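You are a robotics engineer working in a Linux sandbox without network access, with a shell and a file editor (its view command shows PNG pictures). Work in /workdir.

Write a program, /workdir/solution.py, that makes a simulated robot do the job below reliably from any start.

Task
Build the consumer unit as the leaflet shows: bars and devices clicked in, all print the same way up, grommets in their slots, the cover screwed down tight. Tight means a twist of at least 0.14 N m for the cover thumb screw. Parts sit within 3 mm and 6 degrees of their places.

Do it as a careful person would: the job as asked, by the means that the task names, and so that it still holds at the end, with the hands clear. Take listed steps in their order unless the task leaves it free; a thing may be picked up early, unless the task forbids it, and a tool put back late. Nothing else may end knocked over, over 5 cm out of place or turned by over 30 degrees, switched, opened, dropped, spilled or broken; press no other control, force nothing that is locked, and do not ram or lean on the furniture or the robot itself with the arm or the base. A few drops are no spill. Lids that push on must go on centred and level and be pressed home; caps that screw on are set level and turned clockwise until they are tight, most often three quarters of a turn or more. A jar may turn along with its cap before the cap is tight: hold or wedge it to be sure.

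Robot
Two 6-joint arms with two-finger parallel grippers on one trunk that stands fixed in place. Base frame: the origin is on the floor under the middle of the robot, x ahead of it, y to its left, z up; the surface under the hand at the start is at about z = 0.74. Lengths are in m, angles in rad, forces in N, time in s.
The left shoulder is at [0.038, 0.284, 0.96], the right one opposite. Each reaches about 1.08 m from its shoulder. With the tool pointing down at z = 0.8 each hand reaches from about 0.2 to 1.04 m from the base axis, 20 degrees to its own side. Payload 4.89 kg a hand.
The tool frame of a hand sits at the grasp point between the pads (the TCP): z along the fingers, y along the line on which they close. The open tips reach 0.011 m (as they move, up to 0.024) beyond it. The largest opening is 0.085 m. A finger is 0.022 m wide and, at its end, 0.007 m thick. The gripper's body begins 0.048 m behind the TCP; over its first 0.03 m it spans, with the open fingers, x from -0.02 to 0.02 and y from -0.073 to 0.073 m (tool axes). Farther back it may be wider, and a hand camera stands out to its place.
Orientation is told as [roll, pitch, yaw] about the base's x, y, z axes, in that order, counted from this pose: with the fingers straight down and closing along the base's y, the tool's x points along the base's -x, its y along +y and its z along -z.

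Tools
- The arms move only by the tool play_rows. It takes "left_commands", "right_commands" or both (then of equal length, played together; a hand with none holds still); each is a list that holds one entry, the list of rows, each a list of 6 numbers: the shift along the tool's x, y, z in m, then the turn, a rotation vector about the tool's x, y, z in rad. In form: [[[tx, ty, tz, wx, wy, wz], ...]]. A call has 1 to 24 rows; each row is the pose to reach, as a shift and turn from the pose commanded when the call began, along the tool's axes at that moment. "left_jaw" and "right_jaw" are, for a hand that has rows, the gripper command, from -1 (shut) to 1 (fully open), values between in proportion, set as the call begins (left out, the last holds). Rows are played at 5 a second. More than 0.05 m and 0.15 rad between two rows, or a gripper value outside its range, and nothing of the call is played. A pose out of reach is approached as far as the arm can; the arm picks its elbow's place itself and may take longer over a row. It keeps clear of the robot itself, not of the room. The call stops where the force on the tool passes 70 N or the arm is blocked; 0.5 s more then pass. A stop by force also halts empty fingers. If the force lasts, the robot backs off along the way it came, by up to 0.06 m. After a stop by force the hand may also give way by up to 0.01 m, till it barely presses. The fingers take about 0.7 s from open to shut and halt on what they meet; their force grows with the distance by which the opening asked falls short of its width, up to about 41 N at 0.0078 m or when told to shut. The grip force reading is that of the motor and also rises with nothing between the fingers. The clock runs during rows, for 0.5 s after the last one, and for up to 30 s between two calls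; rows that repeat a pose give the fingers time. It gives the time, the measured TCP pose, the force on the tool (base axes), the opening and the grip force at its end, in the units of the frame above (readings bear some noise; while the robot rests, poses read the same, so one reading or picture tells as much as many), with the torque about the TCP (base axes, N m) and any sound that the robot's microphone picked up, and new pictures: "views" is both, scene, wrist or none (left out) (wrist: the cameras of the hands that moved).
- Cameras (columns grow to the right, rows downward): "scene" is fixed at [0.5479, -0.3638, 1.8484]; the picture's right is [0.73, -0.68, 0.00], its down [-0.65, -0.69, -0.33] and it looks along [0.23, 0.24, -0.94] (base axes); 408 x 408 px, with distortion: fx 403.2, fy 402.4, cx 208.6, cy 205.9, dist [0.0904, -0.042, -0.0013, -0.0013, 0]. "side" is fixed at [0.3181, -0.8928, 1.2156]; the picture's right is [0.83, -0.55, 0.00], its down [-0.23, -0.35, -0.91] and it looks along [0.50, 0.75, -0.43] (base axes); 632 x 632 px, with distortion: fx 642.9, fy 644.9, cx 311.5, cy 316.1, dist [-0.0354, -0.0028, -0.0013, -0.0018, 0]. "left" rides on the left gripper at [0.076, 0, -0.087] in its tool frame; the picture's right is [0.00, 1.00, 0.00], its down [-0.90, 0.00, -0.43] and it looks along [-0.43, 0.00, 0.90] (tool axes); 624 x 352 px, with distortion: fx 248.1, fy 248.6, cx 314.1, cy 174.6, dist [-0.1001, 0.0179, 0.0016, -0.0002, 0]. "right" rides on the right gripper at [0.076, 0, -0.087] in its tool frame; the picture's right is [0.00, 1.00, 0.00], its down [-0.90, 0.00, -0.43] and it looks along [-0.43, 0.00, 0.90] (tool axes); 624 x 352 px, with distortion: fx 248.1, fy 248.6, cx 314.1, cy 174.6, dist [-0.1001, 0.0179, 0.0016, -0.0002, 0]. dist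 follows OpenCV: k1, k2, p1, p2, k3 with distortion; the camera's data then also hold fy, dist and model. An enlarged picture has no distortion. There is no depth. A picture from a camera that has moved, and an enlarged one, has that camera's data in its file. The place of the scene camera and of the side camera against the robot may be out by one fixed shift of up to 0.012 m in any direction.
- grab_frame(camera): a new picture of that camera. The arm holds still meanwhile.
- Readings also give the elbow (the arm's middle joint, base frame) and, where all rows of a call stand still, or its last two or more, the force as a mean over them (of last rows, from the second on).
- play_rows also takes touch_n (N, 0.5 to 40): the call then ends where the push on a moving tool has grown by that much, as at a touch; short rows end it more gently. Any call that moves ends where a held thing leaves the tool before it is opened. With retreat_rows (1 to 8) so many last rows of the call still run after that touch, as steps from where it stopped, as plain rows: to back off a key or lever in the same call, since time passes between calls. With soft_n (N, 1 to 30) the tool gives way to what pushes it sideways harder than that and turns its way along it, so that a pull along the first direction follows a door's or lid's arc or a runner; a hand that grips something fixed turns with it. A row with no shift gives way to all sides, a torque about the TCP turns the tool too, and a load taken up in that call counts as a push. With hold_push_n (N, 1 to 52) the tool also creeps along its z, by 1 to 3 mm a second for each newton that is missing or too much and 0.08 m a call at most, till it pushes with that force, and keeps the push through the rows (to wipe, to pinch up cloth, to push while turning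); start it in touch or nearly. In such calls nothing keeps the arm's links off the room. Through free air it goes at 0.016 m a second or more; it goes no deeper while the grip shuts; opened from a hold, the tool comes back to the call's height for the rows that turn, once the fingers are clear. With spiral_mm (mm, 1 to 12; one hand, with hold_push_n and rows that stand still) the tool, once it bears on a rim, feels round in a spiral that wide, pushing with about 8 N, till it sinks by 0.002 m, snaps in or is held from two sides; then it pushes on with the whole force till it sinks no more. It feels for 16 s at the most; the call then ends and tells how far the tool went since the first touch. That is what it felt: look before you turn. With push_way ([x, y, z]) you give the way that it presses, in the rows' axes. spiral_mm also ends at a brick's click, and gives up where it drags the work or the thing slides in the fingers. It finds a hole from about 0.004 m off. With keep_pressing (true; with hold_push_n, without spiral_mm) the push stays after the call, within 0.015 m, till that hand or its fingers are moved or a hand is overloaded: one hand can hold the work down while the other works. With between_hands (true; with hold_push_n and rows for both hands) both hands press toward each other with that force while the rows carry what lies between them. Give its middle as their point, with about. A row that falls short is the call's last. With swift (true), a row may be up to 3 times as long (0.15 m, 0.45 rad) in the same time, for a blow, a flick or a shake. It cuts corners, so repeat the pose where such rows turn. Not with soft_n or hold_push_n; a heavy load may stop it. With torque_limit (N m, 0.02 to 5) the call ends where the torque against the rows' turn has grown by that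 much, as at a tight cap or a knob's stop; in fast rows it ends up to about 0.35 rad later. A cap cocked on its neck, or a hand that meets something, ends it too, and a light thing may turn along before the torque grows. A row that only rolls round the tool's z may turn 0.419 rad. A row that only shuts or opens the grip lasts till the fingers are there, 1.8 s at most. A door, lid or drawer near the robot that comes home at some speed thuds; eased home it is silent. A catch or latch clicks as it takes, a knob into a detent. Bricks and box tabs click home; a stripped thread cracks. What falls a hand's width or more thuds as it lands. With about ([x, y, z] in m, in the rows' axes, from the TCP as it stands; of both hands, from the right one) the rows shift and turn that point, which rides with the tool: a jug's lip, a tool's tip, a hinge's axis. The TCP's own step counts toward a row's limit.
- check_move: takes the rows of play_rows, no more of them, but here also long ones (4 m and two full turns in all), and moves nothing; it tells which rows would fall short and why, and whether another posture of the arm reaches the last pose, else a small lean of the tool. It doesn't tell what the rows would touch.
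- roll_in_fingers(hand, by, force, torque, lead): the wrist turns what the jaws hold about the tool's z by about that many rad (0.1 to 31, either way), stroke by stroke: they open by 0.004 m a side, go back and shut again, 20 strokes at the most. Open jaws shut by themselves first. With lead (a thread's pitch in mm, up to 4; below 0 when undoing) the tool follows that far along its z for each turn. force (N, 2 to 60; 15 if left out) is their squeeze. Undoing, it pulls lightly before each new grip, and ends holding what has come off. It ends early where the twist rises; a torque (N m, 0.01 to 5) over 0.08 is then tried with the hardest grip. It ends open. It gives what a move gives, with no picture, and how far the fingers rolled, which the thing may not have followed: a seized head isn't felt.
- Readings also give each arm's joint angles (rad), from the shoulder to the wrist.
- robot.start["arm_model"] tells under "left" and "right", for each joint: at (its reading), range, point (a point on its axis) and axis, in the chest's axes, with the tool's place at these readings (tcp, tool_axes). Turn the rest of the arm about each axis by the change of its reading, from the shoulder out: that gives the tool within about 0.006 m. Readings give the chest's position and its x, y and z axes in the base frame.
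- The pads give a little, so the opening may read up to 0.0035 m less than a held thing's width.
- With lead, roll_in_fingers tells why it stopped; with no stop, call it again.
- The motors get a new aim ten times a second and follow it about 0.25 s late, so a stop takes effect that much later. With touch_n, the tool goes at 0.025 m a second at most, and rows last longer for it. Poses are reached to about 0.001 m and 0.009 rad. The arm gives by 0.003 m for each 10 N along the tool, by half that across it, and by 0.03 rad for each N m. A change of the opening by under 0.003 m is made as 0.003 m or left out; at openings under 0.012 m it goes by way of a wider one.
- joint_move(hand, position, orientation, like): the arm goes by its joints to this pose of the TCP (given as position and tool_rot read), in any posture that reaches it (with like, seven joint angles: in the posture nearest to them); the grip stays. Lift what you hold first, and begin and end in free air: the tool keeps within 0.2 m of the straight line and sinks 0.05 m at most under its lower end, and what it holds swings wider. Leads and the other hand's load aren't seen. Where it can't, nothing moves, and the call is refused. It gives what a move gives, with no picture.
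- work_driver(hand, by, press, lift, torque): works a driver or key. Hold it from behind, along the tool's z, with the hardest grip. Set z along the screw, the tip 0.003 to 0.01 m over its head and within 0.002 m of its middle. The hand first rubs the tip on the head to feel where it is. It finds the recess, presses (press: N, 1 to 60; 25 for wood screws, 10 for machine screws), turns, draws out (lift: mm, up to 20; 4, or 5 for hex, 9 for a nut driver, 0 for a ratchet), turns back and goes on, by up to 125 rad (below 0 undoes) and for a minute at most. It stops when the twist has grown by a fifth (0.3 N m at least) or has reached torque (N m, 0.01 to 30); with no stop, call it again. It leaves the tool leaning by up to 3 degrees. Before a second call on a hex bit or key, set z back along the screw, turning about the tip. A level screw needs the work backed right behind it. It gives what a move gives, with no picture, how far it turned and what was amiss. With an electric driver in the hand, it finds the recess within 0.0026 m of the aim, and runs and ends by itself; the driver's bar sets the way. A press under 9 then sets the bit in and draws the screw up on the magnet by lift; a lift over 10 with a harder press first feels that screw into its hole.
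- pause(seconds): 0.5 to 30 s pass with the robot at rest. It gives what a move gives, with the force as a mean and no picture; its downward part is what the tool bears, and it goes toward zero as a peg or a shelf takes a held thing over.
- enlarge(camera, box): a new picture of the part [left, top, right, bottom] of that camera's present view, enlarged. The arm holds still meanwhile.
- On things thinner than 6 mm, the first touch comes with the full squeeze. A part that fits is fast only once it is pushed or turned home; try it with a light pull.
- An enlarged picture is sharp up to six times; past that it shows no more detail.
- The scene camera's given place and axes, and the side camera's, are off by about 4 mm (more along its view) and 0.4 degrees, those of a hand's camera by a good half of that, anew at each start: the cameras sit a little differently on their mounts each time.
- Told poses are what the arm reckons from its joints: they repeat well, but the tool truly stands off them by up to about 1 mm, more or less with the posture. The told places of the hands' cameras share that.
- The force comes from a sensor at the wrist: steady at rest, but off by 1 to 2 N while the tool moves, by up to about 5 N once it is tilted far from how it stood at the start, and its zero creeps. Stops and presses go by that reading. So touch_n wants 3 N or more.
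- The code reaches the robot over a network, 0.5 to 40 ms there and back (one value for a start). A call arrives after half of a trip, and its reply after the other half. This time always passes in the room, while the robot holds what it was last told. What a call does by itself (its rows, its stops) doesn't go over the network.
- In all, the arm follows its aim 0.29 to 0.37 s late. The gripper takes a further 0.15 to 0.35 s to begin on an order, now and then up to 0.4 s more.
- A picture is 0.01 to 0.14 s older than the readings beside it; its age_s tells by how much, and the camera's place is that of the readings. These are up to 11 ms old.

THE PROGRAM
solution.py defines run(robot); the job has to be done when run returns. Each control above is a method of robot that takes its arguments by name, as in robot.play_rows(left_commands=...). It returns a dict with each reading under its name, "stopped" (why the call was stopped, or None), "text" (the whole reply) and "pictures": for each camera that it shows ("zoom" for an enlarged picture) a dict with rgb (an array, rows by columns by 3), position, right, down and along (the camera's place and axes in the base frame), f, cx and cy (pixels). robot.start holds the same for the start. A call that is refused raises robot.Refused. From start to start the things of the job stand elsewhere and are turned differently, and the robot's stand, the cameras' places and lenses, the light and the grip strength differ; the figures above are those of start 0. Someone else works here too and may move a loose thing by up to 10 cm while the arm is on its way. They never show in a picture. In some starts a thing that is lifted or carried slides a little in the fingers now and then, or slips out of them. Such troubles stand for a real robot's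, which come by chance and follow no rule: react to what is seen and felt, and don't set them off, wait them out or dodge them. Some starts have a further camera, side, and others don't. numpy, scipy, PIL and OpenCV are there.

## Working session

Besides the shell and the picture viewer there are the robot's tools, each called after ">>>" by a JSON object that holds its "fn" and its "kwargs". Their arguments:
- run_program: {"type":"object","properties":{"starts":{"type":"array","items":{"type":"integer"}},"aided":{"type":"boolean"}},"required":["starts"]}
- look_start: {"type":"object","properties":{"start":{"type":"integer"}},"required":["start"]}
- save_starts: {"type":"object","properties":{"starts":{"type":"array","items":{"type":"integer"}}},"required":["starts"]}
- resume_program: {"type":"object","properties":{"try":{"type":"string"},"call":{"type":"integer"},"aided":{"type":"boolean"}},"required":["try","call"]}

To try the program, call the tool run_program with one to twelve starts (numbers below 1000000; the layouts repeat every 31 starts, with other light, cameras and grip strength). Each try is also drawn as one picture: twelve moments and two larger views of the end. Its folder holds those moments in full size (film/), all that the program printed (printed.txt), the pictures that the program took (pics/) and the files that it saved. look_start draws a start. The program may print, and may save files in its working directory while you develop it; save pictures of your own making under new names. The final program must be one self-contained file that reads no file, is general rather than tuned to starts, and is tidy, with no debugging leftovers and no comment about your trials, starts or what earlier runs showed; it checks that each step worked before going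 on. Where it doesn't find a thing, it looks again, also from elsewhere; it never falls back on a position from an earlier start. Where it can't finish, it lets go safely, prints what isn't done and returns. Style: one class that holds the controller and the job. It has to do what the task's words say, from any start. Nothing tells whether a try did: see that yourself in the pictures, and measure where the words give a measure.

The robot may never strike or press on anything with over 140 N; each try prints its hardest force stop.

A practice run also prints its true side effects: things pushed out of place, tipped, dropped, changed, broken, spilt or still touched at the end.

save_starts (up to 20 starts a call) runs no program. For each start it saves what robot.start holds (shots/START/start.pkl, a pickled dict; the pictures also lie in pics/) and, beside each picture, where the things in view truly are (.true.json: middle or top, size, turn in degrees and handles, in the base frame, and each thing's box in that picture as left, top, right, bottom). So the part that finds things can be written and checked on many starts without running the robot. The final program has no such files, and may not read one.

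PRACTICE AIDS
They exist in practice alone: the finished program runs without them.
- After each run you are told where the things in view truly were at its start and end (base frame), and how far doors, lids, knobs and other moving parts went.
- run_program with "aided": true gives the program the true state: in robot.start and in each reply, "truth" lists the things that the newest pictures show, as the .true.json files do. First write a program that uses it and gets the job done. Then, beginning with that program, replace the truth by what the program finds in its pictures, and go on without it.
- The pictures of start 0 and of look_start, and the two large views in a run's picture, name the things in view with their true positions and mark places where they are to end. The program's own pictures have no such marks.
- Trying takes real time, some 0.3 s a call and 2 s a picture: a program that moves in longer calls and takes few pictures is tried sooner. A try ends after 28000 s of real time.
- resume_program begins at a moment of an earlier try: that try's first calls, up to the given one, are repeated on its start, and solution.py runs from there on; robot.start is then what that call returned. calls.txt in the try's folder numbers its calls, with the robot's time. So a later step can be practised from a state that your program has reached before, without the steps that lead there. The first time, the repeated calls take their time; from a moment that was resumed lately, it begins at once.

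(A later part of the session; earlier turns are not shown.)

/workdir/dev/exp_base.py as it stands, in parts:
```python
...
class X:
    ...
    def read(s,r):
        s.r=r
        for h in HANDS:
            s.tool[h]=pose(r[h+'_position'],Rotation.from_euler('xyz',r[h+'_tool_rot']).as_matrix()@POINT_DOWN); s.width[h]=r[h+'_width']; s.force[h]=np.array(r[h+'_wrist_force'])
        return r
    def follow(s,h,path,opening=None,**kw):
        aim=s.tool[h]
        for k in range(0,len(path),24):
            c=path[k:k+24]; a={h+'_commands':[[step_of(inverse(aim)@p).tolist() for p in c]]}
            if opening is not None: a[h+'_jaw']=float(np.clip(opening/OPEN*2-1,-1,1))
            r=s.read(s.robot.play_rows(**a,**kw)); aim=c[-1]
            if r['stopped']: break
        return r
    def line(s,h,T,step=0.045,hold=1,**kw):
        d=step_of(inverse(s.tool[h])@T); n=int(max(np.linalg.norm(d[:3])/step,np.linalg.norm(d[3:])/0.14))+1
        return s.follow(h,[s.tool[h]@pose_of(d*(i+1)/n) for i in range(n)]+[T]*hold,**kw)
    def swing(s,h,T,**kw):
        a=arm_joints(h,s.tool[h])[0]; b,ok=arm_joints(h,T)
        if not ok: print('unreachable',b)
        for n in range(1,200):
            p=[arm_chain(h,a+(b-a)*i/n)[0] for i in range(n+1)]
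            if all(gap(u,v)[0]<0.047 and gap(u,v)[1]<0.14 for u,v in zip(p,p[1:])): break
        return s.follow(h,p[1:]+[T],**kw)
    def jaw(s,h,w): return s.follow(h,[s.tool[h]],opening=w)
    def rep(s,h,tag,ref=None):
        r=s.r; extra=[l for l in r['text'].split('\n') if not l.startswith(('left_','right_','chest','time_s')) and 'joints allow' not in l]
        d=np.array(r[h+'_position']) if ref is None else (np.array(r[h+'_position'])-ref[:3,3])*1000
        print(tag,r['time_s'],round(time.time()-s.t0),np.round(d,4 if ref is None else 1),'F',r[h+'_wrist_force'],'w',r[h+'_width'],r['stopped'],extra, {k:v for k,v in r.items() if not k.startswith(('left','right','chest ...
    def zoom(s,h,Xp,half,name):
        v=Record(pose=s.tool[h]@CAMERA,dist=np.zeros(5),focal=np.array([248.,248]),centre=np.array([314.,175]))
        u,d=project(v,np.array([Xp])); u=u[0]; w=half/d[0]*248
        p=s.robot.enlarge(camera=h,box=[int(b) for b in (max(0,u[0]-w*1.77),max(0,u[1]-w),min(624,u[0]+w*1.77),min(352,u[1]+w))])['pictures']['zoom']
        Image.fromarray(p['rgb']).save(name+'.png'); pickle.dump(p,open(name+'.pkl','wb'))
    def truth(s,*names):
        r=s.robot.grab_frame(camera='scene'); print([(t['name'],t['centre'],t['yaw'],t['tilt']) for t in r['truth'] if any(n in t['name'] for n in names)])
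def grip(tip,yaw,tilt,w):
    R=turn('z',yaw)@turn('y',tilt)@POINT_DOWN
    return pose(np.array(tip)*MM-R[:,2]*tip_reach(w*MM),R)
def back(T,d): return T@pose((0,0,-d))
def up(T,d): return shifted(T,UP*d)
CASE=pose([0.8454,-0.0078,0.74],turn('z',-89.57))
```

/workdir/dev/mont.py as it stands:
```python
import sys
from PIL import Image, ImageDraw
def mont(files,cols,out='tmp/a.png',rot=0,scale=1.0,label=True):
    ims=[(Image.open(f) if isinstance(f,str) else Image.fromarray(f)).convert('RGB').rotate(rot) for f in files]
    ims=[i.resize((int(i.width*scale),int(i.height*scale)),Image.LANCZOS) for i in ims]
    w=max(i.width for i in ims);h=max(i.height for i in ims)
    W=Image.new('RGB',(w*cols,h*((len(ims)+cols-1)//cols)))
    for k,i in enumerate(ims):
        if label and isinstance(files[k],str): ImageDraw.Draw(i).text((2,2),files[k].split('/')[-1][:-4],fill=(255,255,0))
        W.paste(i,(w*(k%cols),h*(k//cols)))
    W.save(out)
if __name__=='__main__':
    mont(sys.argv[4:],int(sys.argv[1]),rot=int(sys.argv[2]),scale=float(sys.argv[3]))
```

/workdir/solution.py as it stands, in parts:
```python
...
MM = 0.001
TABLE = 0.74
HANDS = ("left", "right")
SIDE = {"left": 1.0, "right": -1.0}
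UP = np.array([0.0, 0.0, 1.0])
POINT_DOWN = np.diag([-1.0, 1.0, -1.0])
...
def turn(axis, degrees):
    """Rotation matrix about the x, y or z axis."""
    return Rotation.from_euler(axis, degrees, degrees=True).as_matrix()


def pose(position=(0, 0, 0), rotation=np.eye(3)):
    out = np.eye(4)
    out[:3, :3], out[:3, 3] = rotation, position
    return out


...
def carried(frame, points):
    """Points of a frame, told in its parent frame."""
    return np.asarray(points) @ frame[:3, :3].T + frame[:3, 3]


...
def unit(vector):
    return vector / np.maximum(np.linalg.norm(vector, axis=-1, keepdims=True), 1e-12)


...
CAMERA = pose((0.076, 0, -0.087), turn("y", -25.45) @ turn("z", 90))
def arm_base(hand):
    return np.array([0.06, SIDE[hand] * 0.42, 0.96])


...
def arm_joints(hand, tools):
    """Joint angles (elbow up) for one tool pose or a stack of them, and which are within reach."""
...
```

View /workdir/tmp/a.png

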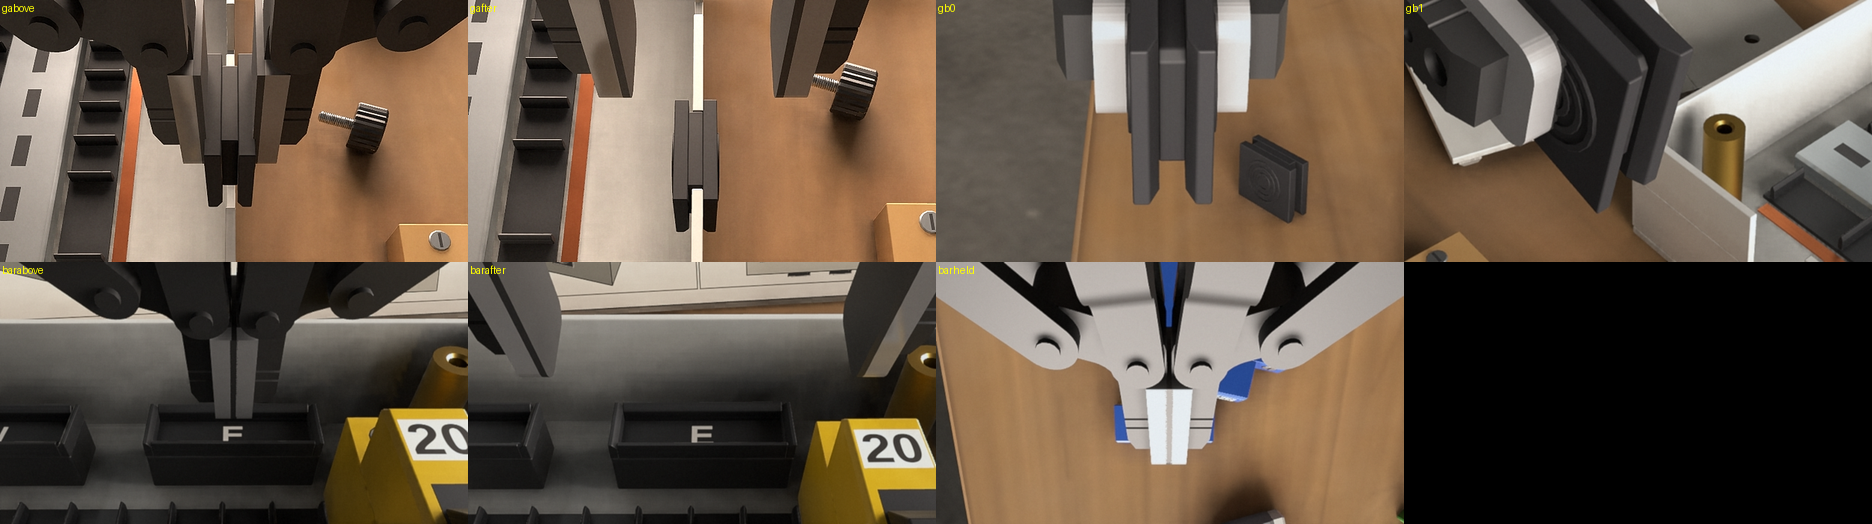

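```bash
cd /workdir; python3 - <<'E'
s=open('dev/exp_base.py').read()
s=s.replace("""r['stopped'],extra, {k:v for k,v in r.items() if not k.startswith(('left','right','chest','time_s','text','stopped','truth','pictures'))})""","""(r['stopped'] or '')[:60],{k:v for k,v in r.items() if not k.startswith(('left_','right_','chest','time_s','text','stopped','truth','pictures','stops so')) and 'allow' not in k},[l for l in extra if not l.startswith('stop')])""")
open('dev/exp_base.py','w').write(s)
E
cat src/a_*.py src/c_*.py src/d_*.py dev/exp_base.py > solution.py; cat >> solution.py <<'E'
def run(robot):
    x=X(robot); print('t0',time.time())
    x.swing('left',pose([0.55,0.45,1.0],POINT_DOWN))
    h='right'; P=pose([0.8217,-0.3929,0.74],turn('z',-83.66)); G=grip((4,0,48),180,0,45)
    x.swing(h,up(P@G,0.06),opening=0.06); x.line(h,P@G); x.jaw(h,0); x.line(h,up(P@G,0.1))
    S=CASE@pose(np.array([-9,0,5.5])*MM)@G
    x.swing(h,up(S,0.08)); x.line(h,up(S,0.015)); x.line(h,up(S,0.015)); x.rep(h,'above',S)
    x.line(h,up(S,-0.01),touch_n=4); x.rep(h,'touch',S)
    for f in (10,15,20,25,30,40):
        x.follow(h,[x.tool[h]]*5,hold_push_n=f); x.rep(h,'push%d'%f,S)
    x.follow(h,[x.tool[h]]*5,hold_push_n=2); x.rep(h,'ease',S)
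    x.line(h,up(x.tool[h],0.006),touch_n=4); x.rep(h,'pull',S)
    x.jaw(h,0.06); x.line(h,up(S,0.07)); x.truth('yellow','case')
    P=pose([0.7107,-0.4334,0.747],turn('z',0.93)@turn('x',-90)); c=carried(P,[0,0,0.0105]); c[2]=0.74
    P=pose(c,turn('z',90.93)); G=grip((0,0,2),0,0,56)
    x.swing(h,up(P@G,0.1),opening=0.07); x.line(h,P@G); x.jaw(h,0); x.line(h,up(P@G,0.12))
    P=pose([0.66,-0.40,0.74],turn('z',-90)); x.swing(h,up(P@G,0.12)); x.line(h,up(P@G,0.0005)); x.jaw(h,0.07); x.line(h,up(P@G,0.08))
    P=pose([0.66,-0.40+0.0105,0.747],turn('x',90))@pose((0,0,0),turn('z',90)); G=grip((2,0,9.5),0,45,56)
    print((P@G).round(3)[:3].tolist())
    x.swing(h,back(P@G,0.08),opening=0.07); x.line(h,P@G,touch_n=6); x.rep(h,'bar down',P@G); x.jaw(h,0); x.rep(h,'bar grip'); x.line(h,up(P@G,0.12)); x.zoom(h,x.tool[h][:3,3]-[0,0,0.01],0.04,'barheld')
    Q=pose([0.66,-0.42,0.74],turn('z',180))
    x.swing(h,up(Q@G,0.1)); x.line(h,up(Q@G,0.008)); x.line(h,up(Q@G,-0.005),touch_n=4); x.rep(h,'bar set',Q@G); x.jaw(h,0.07); x.line(h,back(x.tool[h],0.06))
    Q=pose([0.66,-0.42,0.74]); G=grip((0,0,13),0,-25,56)
    x.swing(h,back(Q@G,0.07)); x.line(h,Q@G); x.jaw(h,0); x.rep(h,'bar grip'); x.line(h,up(Q@G,0.12))
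    S=CASE@pose(np.array([-50,60,20])*MM,turn('z',90))@G
    x.swing(h,up(S,0.1)); x.line(h,up(S,0.015)); x.line(h,up(S,0.015)); x.rep(h,'above',S); x.zoom(h,S[:3,3],0.04,'barabove')
    x.line(h,up(S,-0.01),touch_n=4); x.rep(h,'touch',S)
    for f in (10,20,30,40):
        x.follow(h,[x.tool[h]]*5,hold_push_n=f,push_way=(x.tool[h][:3,:3].T@-UP).tolist()); x.rep(h,'push%d'%f,S)
    x.jaw(h,0.07); x.line(h,back(x.tool[h],0.07)); x.zoom(h,S[:3,3],0.04,'barafter'); x.truth('bar','case')
    x.swing(h,pose([0.55,-0.4,1.0],POINT_DOWN))
    h='left'; P=pose([0.8403,0.3027,0.74],turn('z',-105.8)); G=grip((0,0,12),0,0,53)
    x.swing(h,up(P@G,0.08),opening=0.07); x.line(h,P@G); x.jaw(h,0); x.line(h,up(P@G,0.12)); x.rep(h,'cover up')
    S=CASE@pose((0,0,0.046))@G
    x.swing(h,up(S,0.06)); x.zoom(h,S[:3,3]+[0,0,0.04],0.085,'coverheld')
    if 'side' in robot.start['pictures']:
        Image.fromarray(robot.enlarge(camera='side',box=[180,170,400,390])['pictures']['zoom']['rgb']).save('coverside.png')
    x.line(h,up(S,0.025)); x.line(h,up(S,-0.01),touch_n=5); x.rep(h,'touch',S)
    for f in (10,20):
        x.follow(h,[x.tool[h]]*5,hold_push_n=f); x.rep(h,'push%d'%f,S)
    x.jaw(h,0.07); x.line(h,up(S,0.08)); x.truth('cover','case')
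    z=turn('z',173.33-90)[:,0]; z=np.array([0.0,0,0])+unit(np.array([0.633-0.6316,0.1618-0.1465,0]))
    P=pose([0.6334,0.1619,0.75],np.stack([UP,np.cross(z,UP),z],1)); G=grip((-0.5,0,4),0,45,20)
    print((P@G).round(3)[:3].tolist())
    x.swing(h,back(P@G,0.08),opening=0.04); x.line(h,P@G,touch_n=6); x.rep(h,'screw down',P@G); x.jaw(h,0); x.rep(h,'screw grip'); x.line(h,up(P@G,0.1)); x.zoom(h,x.tool[h][:3,3],0.03,'screwheld')
    Q=pose([0.6794,0.1045+0.025,0.758],turn('z',180))
    x.swing(h,up(Q@G,0.1)); x.line(h,up(Q@G,0.02)); x.line(h,up(Q@G,-0.005),touch_n=4); x.rep(h,'screw set',Q@G); x.jaw(h,0.035); x.line(h,back(x.tool[h],0.06))
    G=grip((0,0,2),0,0,20); Q=pose(Q[:3,3])
    x.swing(h,up(Q@G,0.07)); x.zoom(h,Q[:3,3],0.03,'screwstands'); x.line(h,Q@G); x.jaw(h,0); x.rep(h,'screw grip'); x.line(h,up(Q@G,0.1)); x.zoom(h,x.tool[h][:3,3],0.03,'screwheld2')
    S=pose(carried(CASE,np.array([-112,-64,56.5])*MM))@G
    x.swing(h,up(S,0.05)); x.line(h,up(S,0.02)); x.line(h,up(S,0.02)); x.rep(h,'above',S); x.line(h,up(S,0),touch_n=4); x.rep(h,'touch',S); x.zoom(h,x.tool[h][:3,3],0.03,'screwin')
    for k in range(3):
        r=x.read(robot.roll_in_fingers(hand=h,by=12.6,force=20,torque=0.2,lead=0.8)); x.rep(h,'roll',S)
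        x.zoom(h,S[:3,3],0.03,'screwroll%d'%k)
    x.line(h,up(S,0.08)); x.zoom(h,S[:3,3],0.03,'screwz')
    print('t1',time.time())
E
```

```text
(no output)
```

>>> {"fn": "run_program", "kwargs": {"starts": [0,31,62], "aided": true}}

```text
start 0: the program ran to its end; ended at 177 s after 102 calls; force stops 0; side effects: none; picture: runs/008_start0/film.png
truly, at the start (base frame, m): consumer unit case middle [0.846, -0.007, 0.767], turned -90.0 degrees; cable entry grommet middle [0.68, 0.428, 0.754], turned -22.0 degrees; cable entry grommet middle [0.671, 0.288, 0.754], turned 132.0 degrees; cable entry grommet middle [0.612, 0.06, 0.754], turned -50.0 degrees; consumer unit cover middle [0.841, 0.303, 0.751], turned -106.0 degrees; main isolator middle [1.0, -0.438, 0.758], turned -128.0 degrees; residual current device middle [0.64, -0.264, 0.758], turned 28.0 degrees; red plug-on breaker middle [0.949, -0.314, 0.777], turned -81.0 degrees; yellow plug-on breaker middle [0.822, -0.392, 0.777], turned -84.0 degrees; blue plug-on breaker middle [0.8, -0.225, 0.777], turned -90.0 degrees; blue plug-on breaker middle [0.763, -0.326, 0.777], turned -97.0 degrees; green plug-on breaker middle [0.927, -0.253, 0.777], turned -71.0 degrees; green plug-on breaker middle [0.791, -0.277, 0.777], turned -88.0 degrees; grey way blank middle [0.672, -0.123, 0.749], turned 4.0 degrees; grey way blank middle [0.763, -0.53, 0.749], turned 18.0 degrees; blue neutral bar middle [0.711, -0.421, 0.747], turned -179.0 degrees
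truly, at the end (base frame, m): consumer unit case middle [0.838, -0.009, 0.767], turned -90.0 degrees; cable entry grommet middle [0.68, 0.428, 0.754], turned -22.0 degrees; cable entry grommet middle [0.671, 0.288, 0.754], turned 132.0 degrees; cable entry grommet middle [0.612, 0.06, 0.754], turned -50.0 degrees; consumer unit cover middle [0.784, 0.163, 0.79], turned -45.0 degrees; main isolator middle [1.0, -0.438, 0.758], turned -128.0 degrees; residual current device middle [0.64, -0.264, 0.758], turned 28.0 degrees; red plug-on breaker middle [0.949, -0.314, 0.777], turned -81.0 degrees; yellow plug-on breaker middle [0.825, 0.035, 0.761], turned 90.0 degrees; blue plug-on breaker middle [0.8, -0.225, 0.777], turned -90.0 degrees; blue plug-on breaker middle [0.763, -0.326, 0.777], turned -97.0 degrees; green plug-on breaker middle [0.927, -0.253, 0.777], turned -71.0 degrees; green plug-on breaker middle [0.791, -0.277, 0.777], turned -88.0 degrees; grey way blank middle [0.672, -0.123, 0.749], turned 4.0 degrees; grey way blank middle [0.763, -0.53, 0.749], turned 18.0 degrees; blue neutral bar middle [0.9, 0.041, 0.774], turned 90.0 degrees
w 0.0561  {} []
bar set 75.0 86 [ 0.7  0.  -0.5] F [0.1, -0.2, 0.3] w 0.0561 stopped in row 2 (right hand): the force on the tool changed {} []
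bar grip 86.3 95 [ 0.6513 -0.4198  0.7714] F [0.1, -0.5, 0.0] w 0.0561  {} []
above 93.7 104 [ 0.2  0.1 15.8] F [0.2, -0.2, -0.7] w 0.0561  {} []
touch 95.4 107 [0.3 0.8 3.5] F [0.9, -0.1, 0.9] w 0.0561 stopped in row 1 (right hand): the force on the tool changed {} []
push10 97.1 109 [0.5 0.9 3.2] F [0.1, -0.4, 10.4] w 0.0561  {} []
push20 98.7 112 [0.4 0.4 2.3] F [-1.5, -1.3, 19.3] w 0.0561  {'heard': 'snap'} ['heard: snap']
push30 100.4 114 [0.4 0.4 2.1] F [-5.7, -3.6, 29.3] w 0.0561  {} []
push40 102.0 117 [0.9 0.9 0.3] F [-5.6, -12.1, 41.3] w 0.0561  {} []
[('consumer unit case', [0.838, -0.009, 0.767], -90.0, 0), ('blue neutral bar', [0.899, 0.042, 0.774], 90.0, 0)]
cover up 117.9 133 [0.8411 0.3032 0.8925] F [-0.2, 0.3, -2.4] w 0.0536  {} []
touch 122.9 142 [-0.1  1.  27.4] F [0.4, 0.5, 0.4] w 0.0536 stopped in row 1 (left hand): the force on the tool changed  {} []
push10 124.5 144 [ 0.   0.8 27.2] F [-0.3, 0.8, 9.5] w 0.0536  {} []
push20 126.2 147 [ 0.   0.8 27. ] F [0.6, 0.5, 19.4] w 0.0536  {} []
[('consumer unit case', [0.838, -0.009, 0.767], -90.0, 0), ('consumer unit cover', [0.845, -0.006, 0.82], -89.0, 10)]
[[0.064, 0.996, -0.064, 0.635], [0.704, -0.091, -0.704, 0.183], [-0.707, 0.0, -0.707, 0.767]]
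screw down 135.6 156 [ 2.  11.7 12.7] F [3.4, 0.1, -0.2] w 0.04 stopped in row 2 (left hand): the force on the tool changed  {} []
screw grip 137.0 158 [0.6366 0.1957 0.7782] F [3.9, 1.1, -1.8] w 0.0  {} []
screw set 145.7 168 [-0.3 -0.1  3.2] F [1.9, -0.7, 2.3] w 0.0 stopped in row 2 (left hand): the force on the tool changed  {} []
screw grip 161.8 185 [0.6795 0.1292 0.7856] F [-1.4, 0.5, 4.7] w 0.022  {} []
above 167.2 191 [-0.3 -0.7 19.9] F [-0.4, 0.3, -0.1] w 0.0  {} []
touch 168.8 193 [0.2 0.8 5.2] F [-0.8, 1.4, 1.4] w 0.0 stopped in row 2 (left hand): the force on the tool changed  {} []
roll 171.2 197 [0.1 0.9 6.1] F [0.2, 1.3, 1.1] w 0.0 the jaws are shut, and hold nothing {'fingers rolled': 0.0, 'strokes': 0} ['fingers rolled: 0.0', 'strokes: 0']
roll 173.5 201 [0.1 0.9 6.1] F [0.1, 1.3, 1.1] w 0.0 the jaws are shut, and hold nothing {'fingers rolled': 0.0, 'strokes': 0} ['fingers rolled: 0.0', 'strokes: 0']
roll 175.8 205 [0.1 0.9 6.1] F [-0.2, 1.2, 1.4] w 0.0 the jaws are shut, and hold nothing {'fingers rolled': 0.0, 'strokes': 0} ['fingers rolled: 0.0', 'strokes: 0']
t1 1798558184.1015513

start 31: the program ran to its end; ended at 296 s after 102 calls; force stops 0; side effects: none; picture: runs/008_start31/film.png
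truly, at the start (base frame, m): consumer unit case middle [0.846, -0.007, 0.767], turned -90.0 degrees; cable entry grommet middle [0.68, 0.428, 0.754], turned -22.0 degrees; cable entry grommet middle [0.671, 0.288, 0.754], turned 132.0 degrees; cable entry grommet middle [0.612, 0.06, 0.754], turned -50.0 degrees; consumer unit cover middle [0.841, 0.303, 0.751], turned -106.0 degrees; main isolator middle [1.0, -0.438, 0.758], turned -128.0 degrees; residual current device middle [0.64, -0.264, 0.758], turned 28.0 degrees; red plug-on breaker middle [0.949, -0.314, 0.777], turned -81.0 degrees; yellow plug-on breaker middle [0.822, -0.392, 0.777], turned -84.0 degrees; blue plug-on breaker middle [0.8, -0.225, 0.777], turned -90.0 degrees; blue plug-on breaker middle [0.763, -0.326, 0.777], turned -97.0 degrees; green plug-on breaker middle [0.927, -0.253, 0.777], turned -71.0 degrees; green plug-on breaker middle [0.791, -0.277, 0.777], turned -88.0 degrees; grey way blank middle [0.672, -0.123, 0.749], turned 4.0 degrees; grey way blank middle [0.763, -0.53, 0.749], turned 18.0 degrees; blue neutral bar middle [0.711, -0.421, 0.747], turned -179.0 degrees
truly, at the end (base frame, m): consumer unit case middle [0.84, -0.006, 0.767], turned -89.0 degrees; cable entry grommet middle [0.68, 0.428, 0.754], turned -22.0 degrees; cable entry grommet middle [0.671, 0.288, 0.754], turned 132.0 degrees; cable entry grommet middle [0.612, 0.06, 0.754], turned -50.0 degrees; consumer unit cover middle [0.788, 0.017, 0.797], turned -104.0 degrees; main isolator middle [1.0, -0.438, 0.758], turned -128.0 degrees; residual current device middle [0.64, -0.264, 0.758], turned 28.0 degrees; red plug-on breaker middle [0.949, -0.314, 0.777], turned -81.0 degrees; yellow plug-on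 breaker middle [0.804, 0.017, 0.761], turned 176.0 degrees; blue plug-on breaker middle [0.8, -0.225, 0.777], turned -90.0 degrees; blue plug-on breaker middle [0.763, -0.326, 0.777], turned -97.0 degrees; green plug-on breaker middle [0.927, -0.253, 0.777], turned -71.0 degrees; green plug-on breaker middle [0.791, -0.277, 0.777], turned -88.0 degrees; grey way blank middle [0.672, -0.123, 0.749], turned 4.0 degrees; grey way blank middle [0.763, -0.53, 0.749], turned 18.0 degrees; blue neutral bar middle [0.901, 0.045, 0.775], turned 91.0 degrees
07  {} []
bar grip 64.1 72 [ 0.6602 -0.4129  0.7628] F [3.5, 1.8, -1.8] w 0.0559  {} []
bar set 77.2 89 [ 0.3 -0.2  0. ] F [1.7, -2.5, -0.3] w 0.0559 stopped in row 2 (right hand): the force on the tool changed {} []
bar grip 88.8 98 [ 0.6513 -0.4198  0.7712] F [0.8, -1.6, -0.5] w 0.0559  {} []
above 96.4 107 [-0.3  0.1 15. ] F [0.7, -1.5, -1.0] w 0.0559  {} []
touch 97.9 110 [-0.1  0.2  7.9] F [1.3, -1.4, -0.1] w 0.0559 stopped in row 1 (right hand): the force on the tool changed {} []
push10 99.6 112 [1.2 0.  2.8] F [1.1, -3.3, 7.7] w 0.0559  {} []
push20 101.3 115 [ 1.1 -0.1  2.3] F [-0.5, -5.2, 19.4] w 0.0559  {} []
push30 103.0 117 [ 1.1 -0.3  1.4] F [-3.6, -6.9, 30.0] w 0.0559  {'heard': 'snap'} ['heard: snap']
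push40 104.7 120 [ 1.3 -0.3 -0. ] F [-6.0, -9.0, 39.0] w 0.0559  {} []
[('consumer unit case', [0.84, -0.007, 0.767], -89.0, 0), ('blue neutral bar', [0.901, 0.044, 0.775], 91.0, 0)]
cover up 120.8 136 [0.8409 0.303  0.8921] F [-0.5, 0.1, -2.4] w 0.0536  {} []
touch 125.6 144 [ 0.1  0.6 28.3] F [0.7, 0.0, 1.5] w 0.0536 stopped in row 1 (left hand): the force on the tool changed  {} []
push10 127.3 146 [ 0.1  0.7 28.2] F [0.5, -0.3, 7.8] w 0.0536  {} []
push20 129.0 148 [ 0.1  0.7 28. ] F [0.9, -0.7, 19.5] w 0.0536  {} []
[('consumer unit case', [0.84, -0.007, 0.767], -89.0, 0), ('consumer unit cover', [0.843, -0.006, 0.819], -89.0, 14)]
[[0.064, 0.996, -0.064, 0.635], [0.704, -0.091, -0.704, 0.183], [-0.707, 0.0, -0.707, 0.767]]
screw down 139.0 158 [-0.4  0.4 -0.3] F [-1.3, -1.5, -0.1] w 0.0399  {} []
screw grip 140.5 159 [0.6349 0.1834 0.7664] F [-1.3, -1.2, -0.1] w 0.0201  {} []
screw set 149.4 169 [0.1 0.  3.8] F [1.7, -3.4, 2.8] w 0.0201 stopped in row 2 (left hand): the force on the tool changed  {} []
screw grip 161.3 180 [0.6792 0.1296 0.7838] F [-0.1, -0.6, 0.2] w 0.0201  {} []
above 166.7 187 [ 0.1 -0.  19.5] F [-0.5, 0.0, 0.3] w 0.0201  {} []
touch 167.9 189 [ 0.  -0.1 15.1] F [-0.2, 0.5, 1.3] w 0.0201 stopped in row 1 (left hand): the force on the tool changed  {} []
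roll 220.6 251 [-0.4  0.1 15.1] F [-0.5, 0.2, -0.2] w 0.0292  {'fingers rolled': 12.601, 'strokes': 6} ['fingers rolled: 12.601', 'strokes: 6']
roll 272.6 318 [-0.1 -0.3 14.9] F [-0.7, 0.3, 0.1] w 0.0292  {'fingers rolled': 12.601, 'strokes': 6} ['fingers rolled: 12.601', 'strokes: 6']
roll 294.6 350 [ 0.2 -0.5 15.9] F [-0.5, -0.3, -0.3] w 0.0 the grip shut on nothing {'fingers rolled': 2.793, 'strokes': 2} ['fingers rolled: 2.793', 'strokes: 2']
t1 1798558329.7294054

start 62: the program ran to its end; ended at 176 s after 102 calls; force stops 0; side effects: none; picture: runs/008_start62/film.png
truly, at the start (base frame, m): consumer unit case middle [0.846, -0.007, 0.767], turned -90.0 degrees; cable entry grommet middle [0.68, 0.428, 0.754], turned -22.0 degrees; cable entry grommet middle [0.671, 0.288, 0.754], turned 132.0 degrees; cable entry grommet middle [0.612, 0.06, 0.754], turned -50.0 degrees; consumer unit cover middle [0.841, 0.303, 0.751], turned -106.0 degrees; main isolator middle [1.0, -0.438, 0.758], turned -128.0 degrees; residual current device middle [0.64, -0.264, 0.758], turned 28.0 degrees; red plug-on breaker middle [0.949, -0.314, 0.777], turned -81.0 degrees; yellow plug-on breaker middle [0.822, -0.392, 0.777], turned -84.0 degrees; blue plug-on breaker middle [0.8, -0.225, 0.777], turned -90.0 degrees; blue plug-on breaker middle [0.763, -0.326, 0.777], turned -97.0 degrees; green plug-on breaker middle [0.927, -0.253, 0.777], turned -71.0 degrees; green plug-on breaker middle [0.791, -0.277, 0.777], turned -88.0 degrees; grey way blank middle [0.672, -0.123, 0.749], turned 4.0 degrees; grey way blank middle [0.763, -0.53, 0.749], turned 18.0 degrees; blue neutral bar middle [0.711, -0.421, 0.747], turned -179.0 degrees
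truly, at the end (base frame, m): consumer unit case middle [0.835, -0.008, 0.767], turned -89.0 degrees; cable entry grommet middle [0.68, 0.428, 0.754], turned -22.0 degrees; cable entry grommet middle [0.671, 0.288, 0.754], turned 132.0 degrees; cable entry grommet middle [0.612, 0.06, 0.754], turned -50.0 degrees; consumer unit cover middle [0.836, 0.044, 0.81], turned -87.0 degrees; main isolator middle [1.0, -0.438, 0.758], turned -128.0 degrees; residual current device middle [0.64, -0.264, 0.758], turned 28.0 degrees; red plug-on breaker middle [0.949, -0.314, 0.777], turned -81.0 degrees; yellow plug-on breaker middle [0.835, 0.001, 0.783], turned -89.0 degrees; blue plug-on breaker middle [0.8, -0.225, 0.777], turned -90.0 degrees; blue plug-on breaker middle [0.763, -0.326, 0.777], turned -97.0 degrees; green plug-on breaker middle [0.927, -0.253, 0.777], turned -71.0 degrees; green plug-on breaker middle [0.791, -0.277, 0.777], turned -88.0 degrees; grey way blank middle [0.672, -0.123, 0.749], turned 4.0 degrees; grey way blank middle [0.763, -0.53, 0.749], turned 18.0 degrees; blue neutral bar middle [0.896, 0.043, 0.775], turned 91.0 degrees
 -0.1] F [-0.2, 1.2, 0.0] w 0.0708  {} []
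bar grip 63.8 71 [ 0.6597 -0.4136  0.7631] F [-0.1, 0.9, 0.2] w 0.0559  {} []
bar set 77.0 89 [-0.   0.1  0. ] F [-1.2, -0.1, 1.3] w 0.0559 stopped in row 2 (right hand): the force on the tool changed {} []
bar grip 88.3 98 [ 0.6514 -0.4204  0.7713] F [-0.6, -0.5, 0.7] w 0.0559  {} []
above 95.7 107 [-0.4 -0.4 15.1] F [-0.9, 0.1, 0.4] w 0.0559  {} []
touch 97.2 110 [0.3 0.1 9.1] F [-0.5, 0.6, -0.4] w 0.0559 stopped in row 1 (right hand): the force on the tool changed {} []
push10 98.9 112 [0.5 0.4 6.1] F [0.7, 1.3, 8.5] w 0.0559  {} []
push20 100.6 115 [0.4 0.8 4.9] F [-1.4, -0.1, 19.1] w 0.0559  {'heard': 'snap'} ['heard: snap']
push30 102.3 118 [0.5 0.8 4.6] F [-4.6, -2.8, 29.1] w 0.0559  {} []
push40 104.0 120 [0.8 1.  1.1] F [-3.6, -3.5, 37.7] w 0.0559  {} []
[('consumer unit case', [0.835, -0.008, 0.767], -89.0, 0), ('blue neutral bar', [0.896, 0.043, 0.775], 91.0, 0)]
cover up 120.0 136 [0.8403 0.303  0.8927] F [-0.2, 0.1, -2.2] w 0.0535  {} []
touch 124.9 144 [ 0.  -0.1 26.2] F [0.2, -0.5, 0.5] w 0.0535 stopped in row 1 (left hand): the force on the tool changed  {} []
push10 126.6 146 [-0.1 -0.1 26.2] F [0.5, -0.8, 9.0] w 0.0535  {} []
push20 128.3 148 [ 0.  -0.1 26.1] F [0.7, -0.3, 19.7] w 0.0535  {} []
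[('consumer unit case', [0.835, -0.008, 0.767], -89.0, 0), ('consumer unit cover', [0.845, -0.007, 0.819], -89.0, 10)]
[[0.064, 0.996, -0.064, 0.635], [0.704, -0.091, -0.704, 0.183], [-0.707, 0.0, -0.707, 0.767]]
screw down 138.6 157 [-0.6 -0.6 -0.8] F [-0.9, -0.2, 0.7] w 0.0401  {} []
screw grip 140.0 158 [0.6347 0.1824 0.7659] F [-1.0, -0.4, 0.9] w 0.0199  {} []
screw set 148.0 167 [0.3 0.  3.3] F [0.4, 2.1, -0.4] w 0.0 stopped in row 2 (left hand): the force on the tool changed  {} []
screw grip 160.2 177 [0.6788 0.1296 0.7844] F [-0.1, 0.0, 0.4] w 0.0  {} []
above 165.5 183 [-0.3 -0.5 20.3] F [0.2, 0.6, 0.2] w 0.0  {} []
touch 167.2 185 [-0.3  0.5  1.7] F [-1.0, 0.6, 3.6] w 0.0  {} []
roll 169.6 189 [-0.7  0.7  2. ] F [0.0, -0.1, 1.0] w 0.0 the jaws are shut, and hold nothing {'fingers rolled': 0.0, 'strokes': 0} ['fingers rolled: 0.0', 'strokes: 0']
roll 171.9 193 [-0.7  0.7  2. ] F [0.0, -0.1, 1.0] w 0.0 the jaws are shut, and hold nothing {'fingers rolled': 0.0, 'strokes': 0} ['fingers rolled: 0.0', 'strokes: 0']
roll 174.3 196 [-0.7  0.7  2. ] F [0.0, 0.1, 0.7] w 0.0 the jaws are shut, and hold nothing {'fingers rolled': 0.0, 'strokes': 0} ['fingers rolled: 0.0', 'strokes: 0']
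t1 1798558175.4901552
```

```bash
cd /workdir; grep -h -E "^t[01]" runs/*/printed.txt; d=$(ls -d runs/*_start0 | tail -1); cat $d/printed.txt | cut -c1-400;  python3 dev/mont.py 4 180 0.75 $d/bar*.png $d/coverheld.png $d/screw*.png
```

```text
t0 1798557976.038833
t1 1798558184.1015513
t0 1798557976.3179588
t1 1798558329.7294054
t0 1798557976.1839945
t1 1798558175.4901552
t0 1798557976.038833
above 15.3 16 [-0.3  0.6 14.1] F [0.5, 0.2, -0.5] w 0.045  {} []
touch 16.7 18 [ 0.1 -0.8  2.4] F [0.7, 0.0, 0.7] w 0.045 stopped in row 1 (right hand): the force on the tool changed {} []
push10 18.4 20 [ 0.1 -0.4  2.3] F [-0.3, -0.8, 8.6] w 0.045  {} []
push15 20.0 23 [ 0.3 -0.4  2.2] F [-1.6, -1.3, 13.9] w 0.045  {} []
push20 21.7 25 [ 0.3 -0.9  1.1] F [-0.4, -3.1, 19.2] w 0.045  {'heard': 'snap'} ['heard: snap']
push25 23.3 28 [ 0.3 -0.9  1.1] F [-1.4, -3.8, 24.1] w 0.045  {} []
push30 25.0 30 [ 0.3 -0.9  1.1] F [-2.6, -4.1, 29.4] w 0.045  {} []
push40 26.6 33 [ 0.3 -0.9  1. ] F [-6.2, -6.0, 37.8] w 0.045  {} []
ease 28.3 36 [ 0.3 -0.9  1. ] F [1.9, -2.3, 0.7] w 0.045  {} []
pull 29.3 37 [-0.7 -0.2  1.1] F [-2.2, 0.2, -1.1] w 0.045 stopped in row 2 (right hand): the force on the tool changed {} []
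[('consumer unit case', [0.845, -0.007, 0.767], -90.0, 0), ('yellow plug-on breaker', [0.845, 0.002, 0.783], -90.0, 0)]
[[-0.0, -1.0, -0.0, 0.66], [-0.707, 0.0, 0.707, -0.413], [-0.707, 0.0, -0.707, 0.763]]
bar down 60.0 67 [-0.1  0.6  0.3] F [1.1, -1.5, -0.9] w 0.0707  {} []
bar grip 62.1 70 [ 0.6598 -0.4126  0.7634] F [1.0, -1.3, -0.8] w 0.0561  {} []
bar set 75.0 86 [ 0.7  0.  -0.5] F [0.1, -0.2, 0.3] w 0.0561 stopped in row 2 (right hand): the force on the tool changed {} []
bar grip 86.3 95 [ 0.6513 -0.4198  0.7714] F [0.1, -0.5, 0.0] w 0.0561  {} []
above 93.7 104 [ 0.2  0.1 15.8] F [0.2, -0.2, -0.7] w 0.0561  {} []
touch 95.4 107 [0.3 0.8 3.5] F [0.9, -0.1, 0.9] w 0.0561 stopped in row 1 (right hand): the force on the tool changed {} []
push10 97.1 109 [0.5 0.9 3.2] F [0.1, -0.4, 10.4] w 0.0561  {} []
push20 98.7 112 [0.4 0.4 2.3] F [-1.5, -1.3, 19.3] w 0.0561  {'heard': 'snap'} ['heard: snap']
push30 100.4 114 [0.4 0.4 2.1] F [-5.7, -3.6, 29.3] w 0.0561  {} []
push40 102.0 117 [0.9 0.9 0.3] F [-5.6, -12.1, 41.3] w 0.0561  {} []
[('consumer unit case', [0.838, -0.009, 0.767], -90.0, 0), ('blue neutral bar', [0.899, 0.042, 0.774], 90.0, 0)]
cover up 117.9 133 [0.8411 0.3032 0.8925] F [-0.2, 0.3, -2.4] w 0.0536  {} []
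touch 122.9 142 [-0.1  1.  27.4] F [0.4, 0.5, 0.4] w 0.0536 stopped in row 1 (left hand): the force on the tool changed  {} []
push10 124.5 144 [ 0.   0.8 27.2] F [-0.3, 0.8, 9.5] w 0.0536  {} []
push20 126.2 147 [ 0.   0.8 27. ] F [0.6, 0.5, 19.4] w 0.0536  {} []
[('consumer unit case', [0.838, -0.009, 0.767], -90.0, 0), ('consumer unit cover', [0.845, -0.006, 0.82], -89.0, 10)]
[[0.064, 0.996, -0.064, 0.635], [0.704, -0.091, -0.704, 0.183], [-0.707, 0.0, -0.707, 0.767]]
screw down 135.6 156 [ 2.  11.7 12.7] F [3.4, 0.1, -0.2] w 0.04 stopped in row 2 (left hand): the force on the tool changed  {} []
screw grip 137.0 158 [0.6366 0.1957 0.7782] F [3.9, 1.1, -1.8] w 0.0  {} []
screw set 145.7 168 [-0.3 -0.1  3.2] F [1.9, -0.7, 2.3] w 0.0 stopped in row 2 (left hand): the force on the tool changed  {} []
screw grip 161.8 185 [0.6795 0.1292 0.7856] F [-1.4, 0.5, 4.7] w 0.022  {} []
above 167.2 191 [-0.3 -0.7 19.9] F [-0.4, 0.3, -0.1] w 0.0  {} []
touch 168.8 193 [0.2 0.8 5.2] F [-0.8, 1.4, 1.4] w 0.0 stopped in row 2 (left hand): the force on the tool changed  {} []
roll 171.2 197 [0.1 0.9 6.1] F [0.2, 1.3, 1.1] w 0.0 the jaws are shut, and hold nothing {'fingers rolled': 0.0, 'strokes': 0} ['fingers rolled: 0.0', 'strokes: 0']
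roll 173.5 201 [0.1 0.9 6.1] F [0.1, 1.3, 1.1] w 0.0 the jaws are shut, and hold nothing {'fingers rolled': 0.0, 'strokes': 0} ['fingers rolled: 0.0', 'strokes: 0']
roll 175.8 205 [0.1 0.9 6.1] F [-0.2, 1.2, 1.4] w 0.0 the jaws are shut, and hold nothing {'fingers rolled': 0.0, 'strokes': 0} ['fingers rolled: 0.0', 'strokes: 0']
t1 1798558184.1015513
```

View /workdir/tmp/a.png

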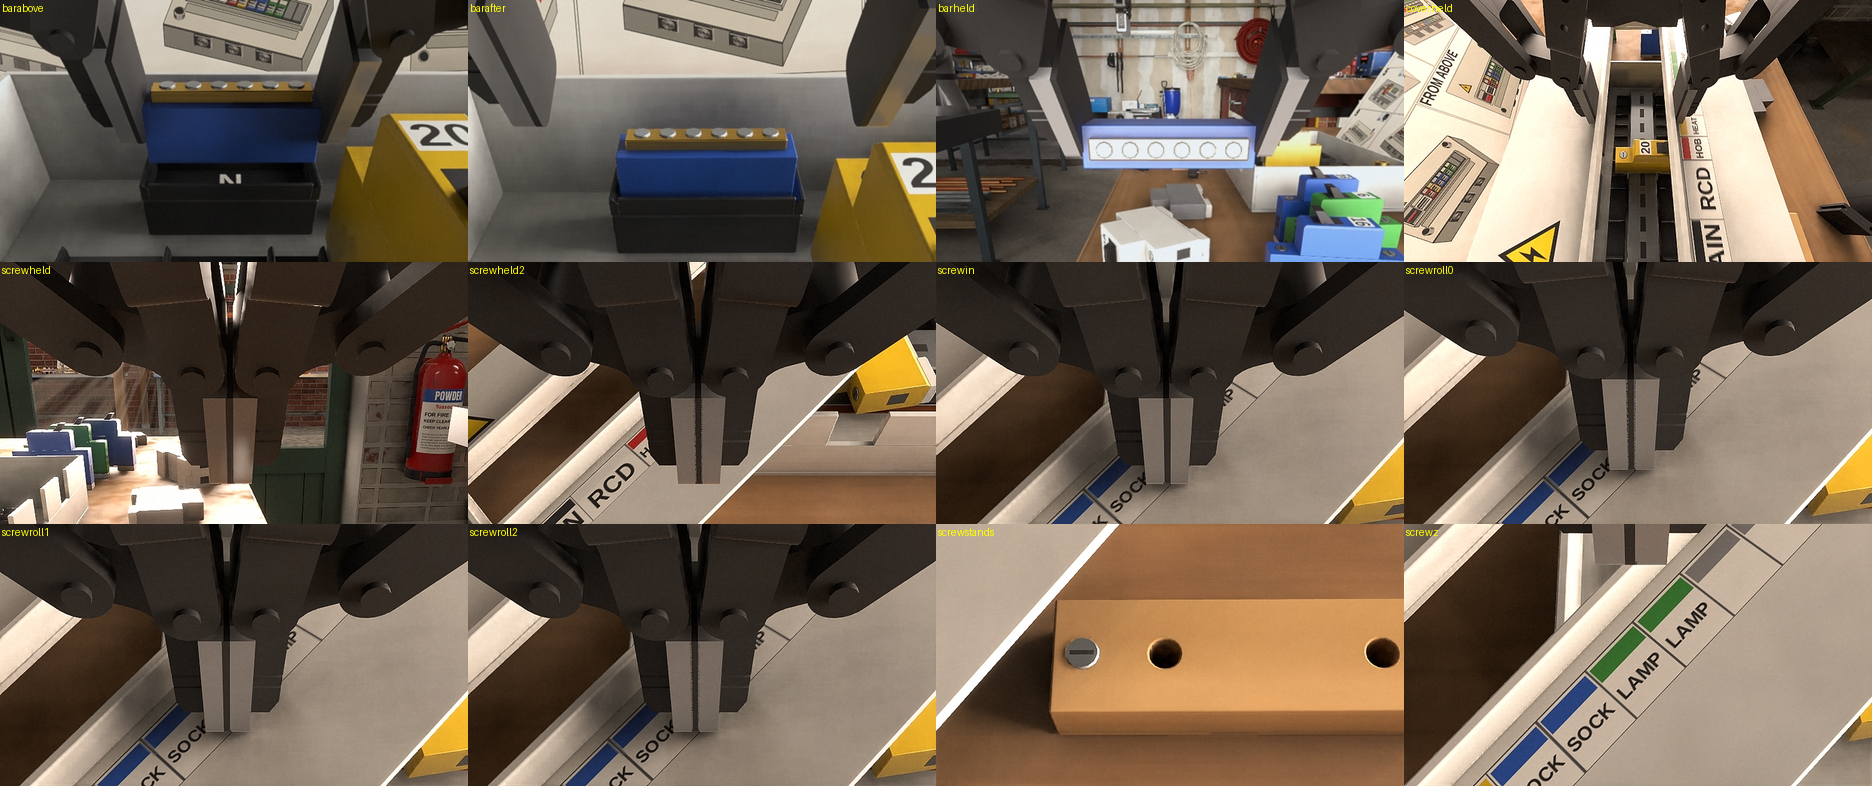

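```bash
cd /workdir
cat src/a_*.py src/c_*.py src/d_*.py dev/exp_base.py > solution.py; cat >> solution.py <<'E'
def viewpoints(eye,target):
    ray=unit(np.array(target)-eye); 
    tilt=Rotation.align_vectors([ray],[-UP])[0].as_matrix()
    out=[]
    for roll in range(0,360,15):
        R=tilt@turn('z',roll)@POINT_DOWN@turn('y',12)
        out.append(pose(eye-R@CAMERA[:3,3],R))
    return np.array(out)
def run(robot):
    x=X(robot)
    x.swing('right',pose([0.42,-0.55,1.03],POINT_DOWN))
    SP={'left':[(0.66,0.45),(0.66,0.22),(0.66,0.0),(0.84,0.03),(0.84,0.25),(0.84,0.48),(0.98,0.4)],
        'right':[(0.66,-0.45),(0.66,-0.2),(0.84,-0.05),(0.84,-0.27),(0.84,-0.48),(0.98,-0.42),(0.98,-0.22)]}
    for h in HANDS:
        for sx,sy in SP[h]:
            for pull in (0,0.03,0.06,0.09,0.12):
                eye=np.array([sx,sy,TABLE+0.37]); eye[:2]-=pull*unit(eye[:2]-arm_base(h)[:2])
                V=viewpoints(eye,[sx,sy,TABLE]); q,ok=arm_joints(h,V)
                if ok.any(): break
            q0=arm_joints(h,x.tool[h])[0]; c=np.where(ok,np.abs(q-q0).sum(1),99)
            x.swing(h,V[c.argmin()]); robot.enlarge(camera=h,box=[104,0,524,236])
        x.swing(h,pose([0.42,0.55*SIDE[h],1.03],POINT_DOWN))
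    print(x.r['time_s'],round(time.time()-x.t0))
E
```

```text
(no output)
```

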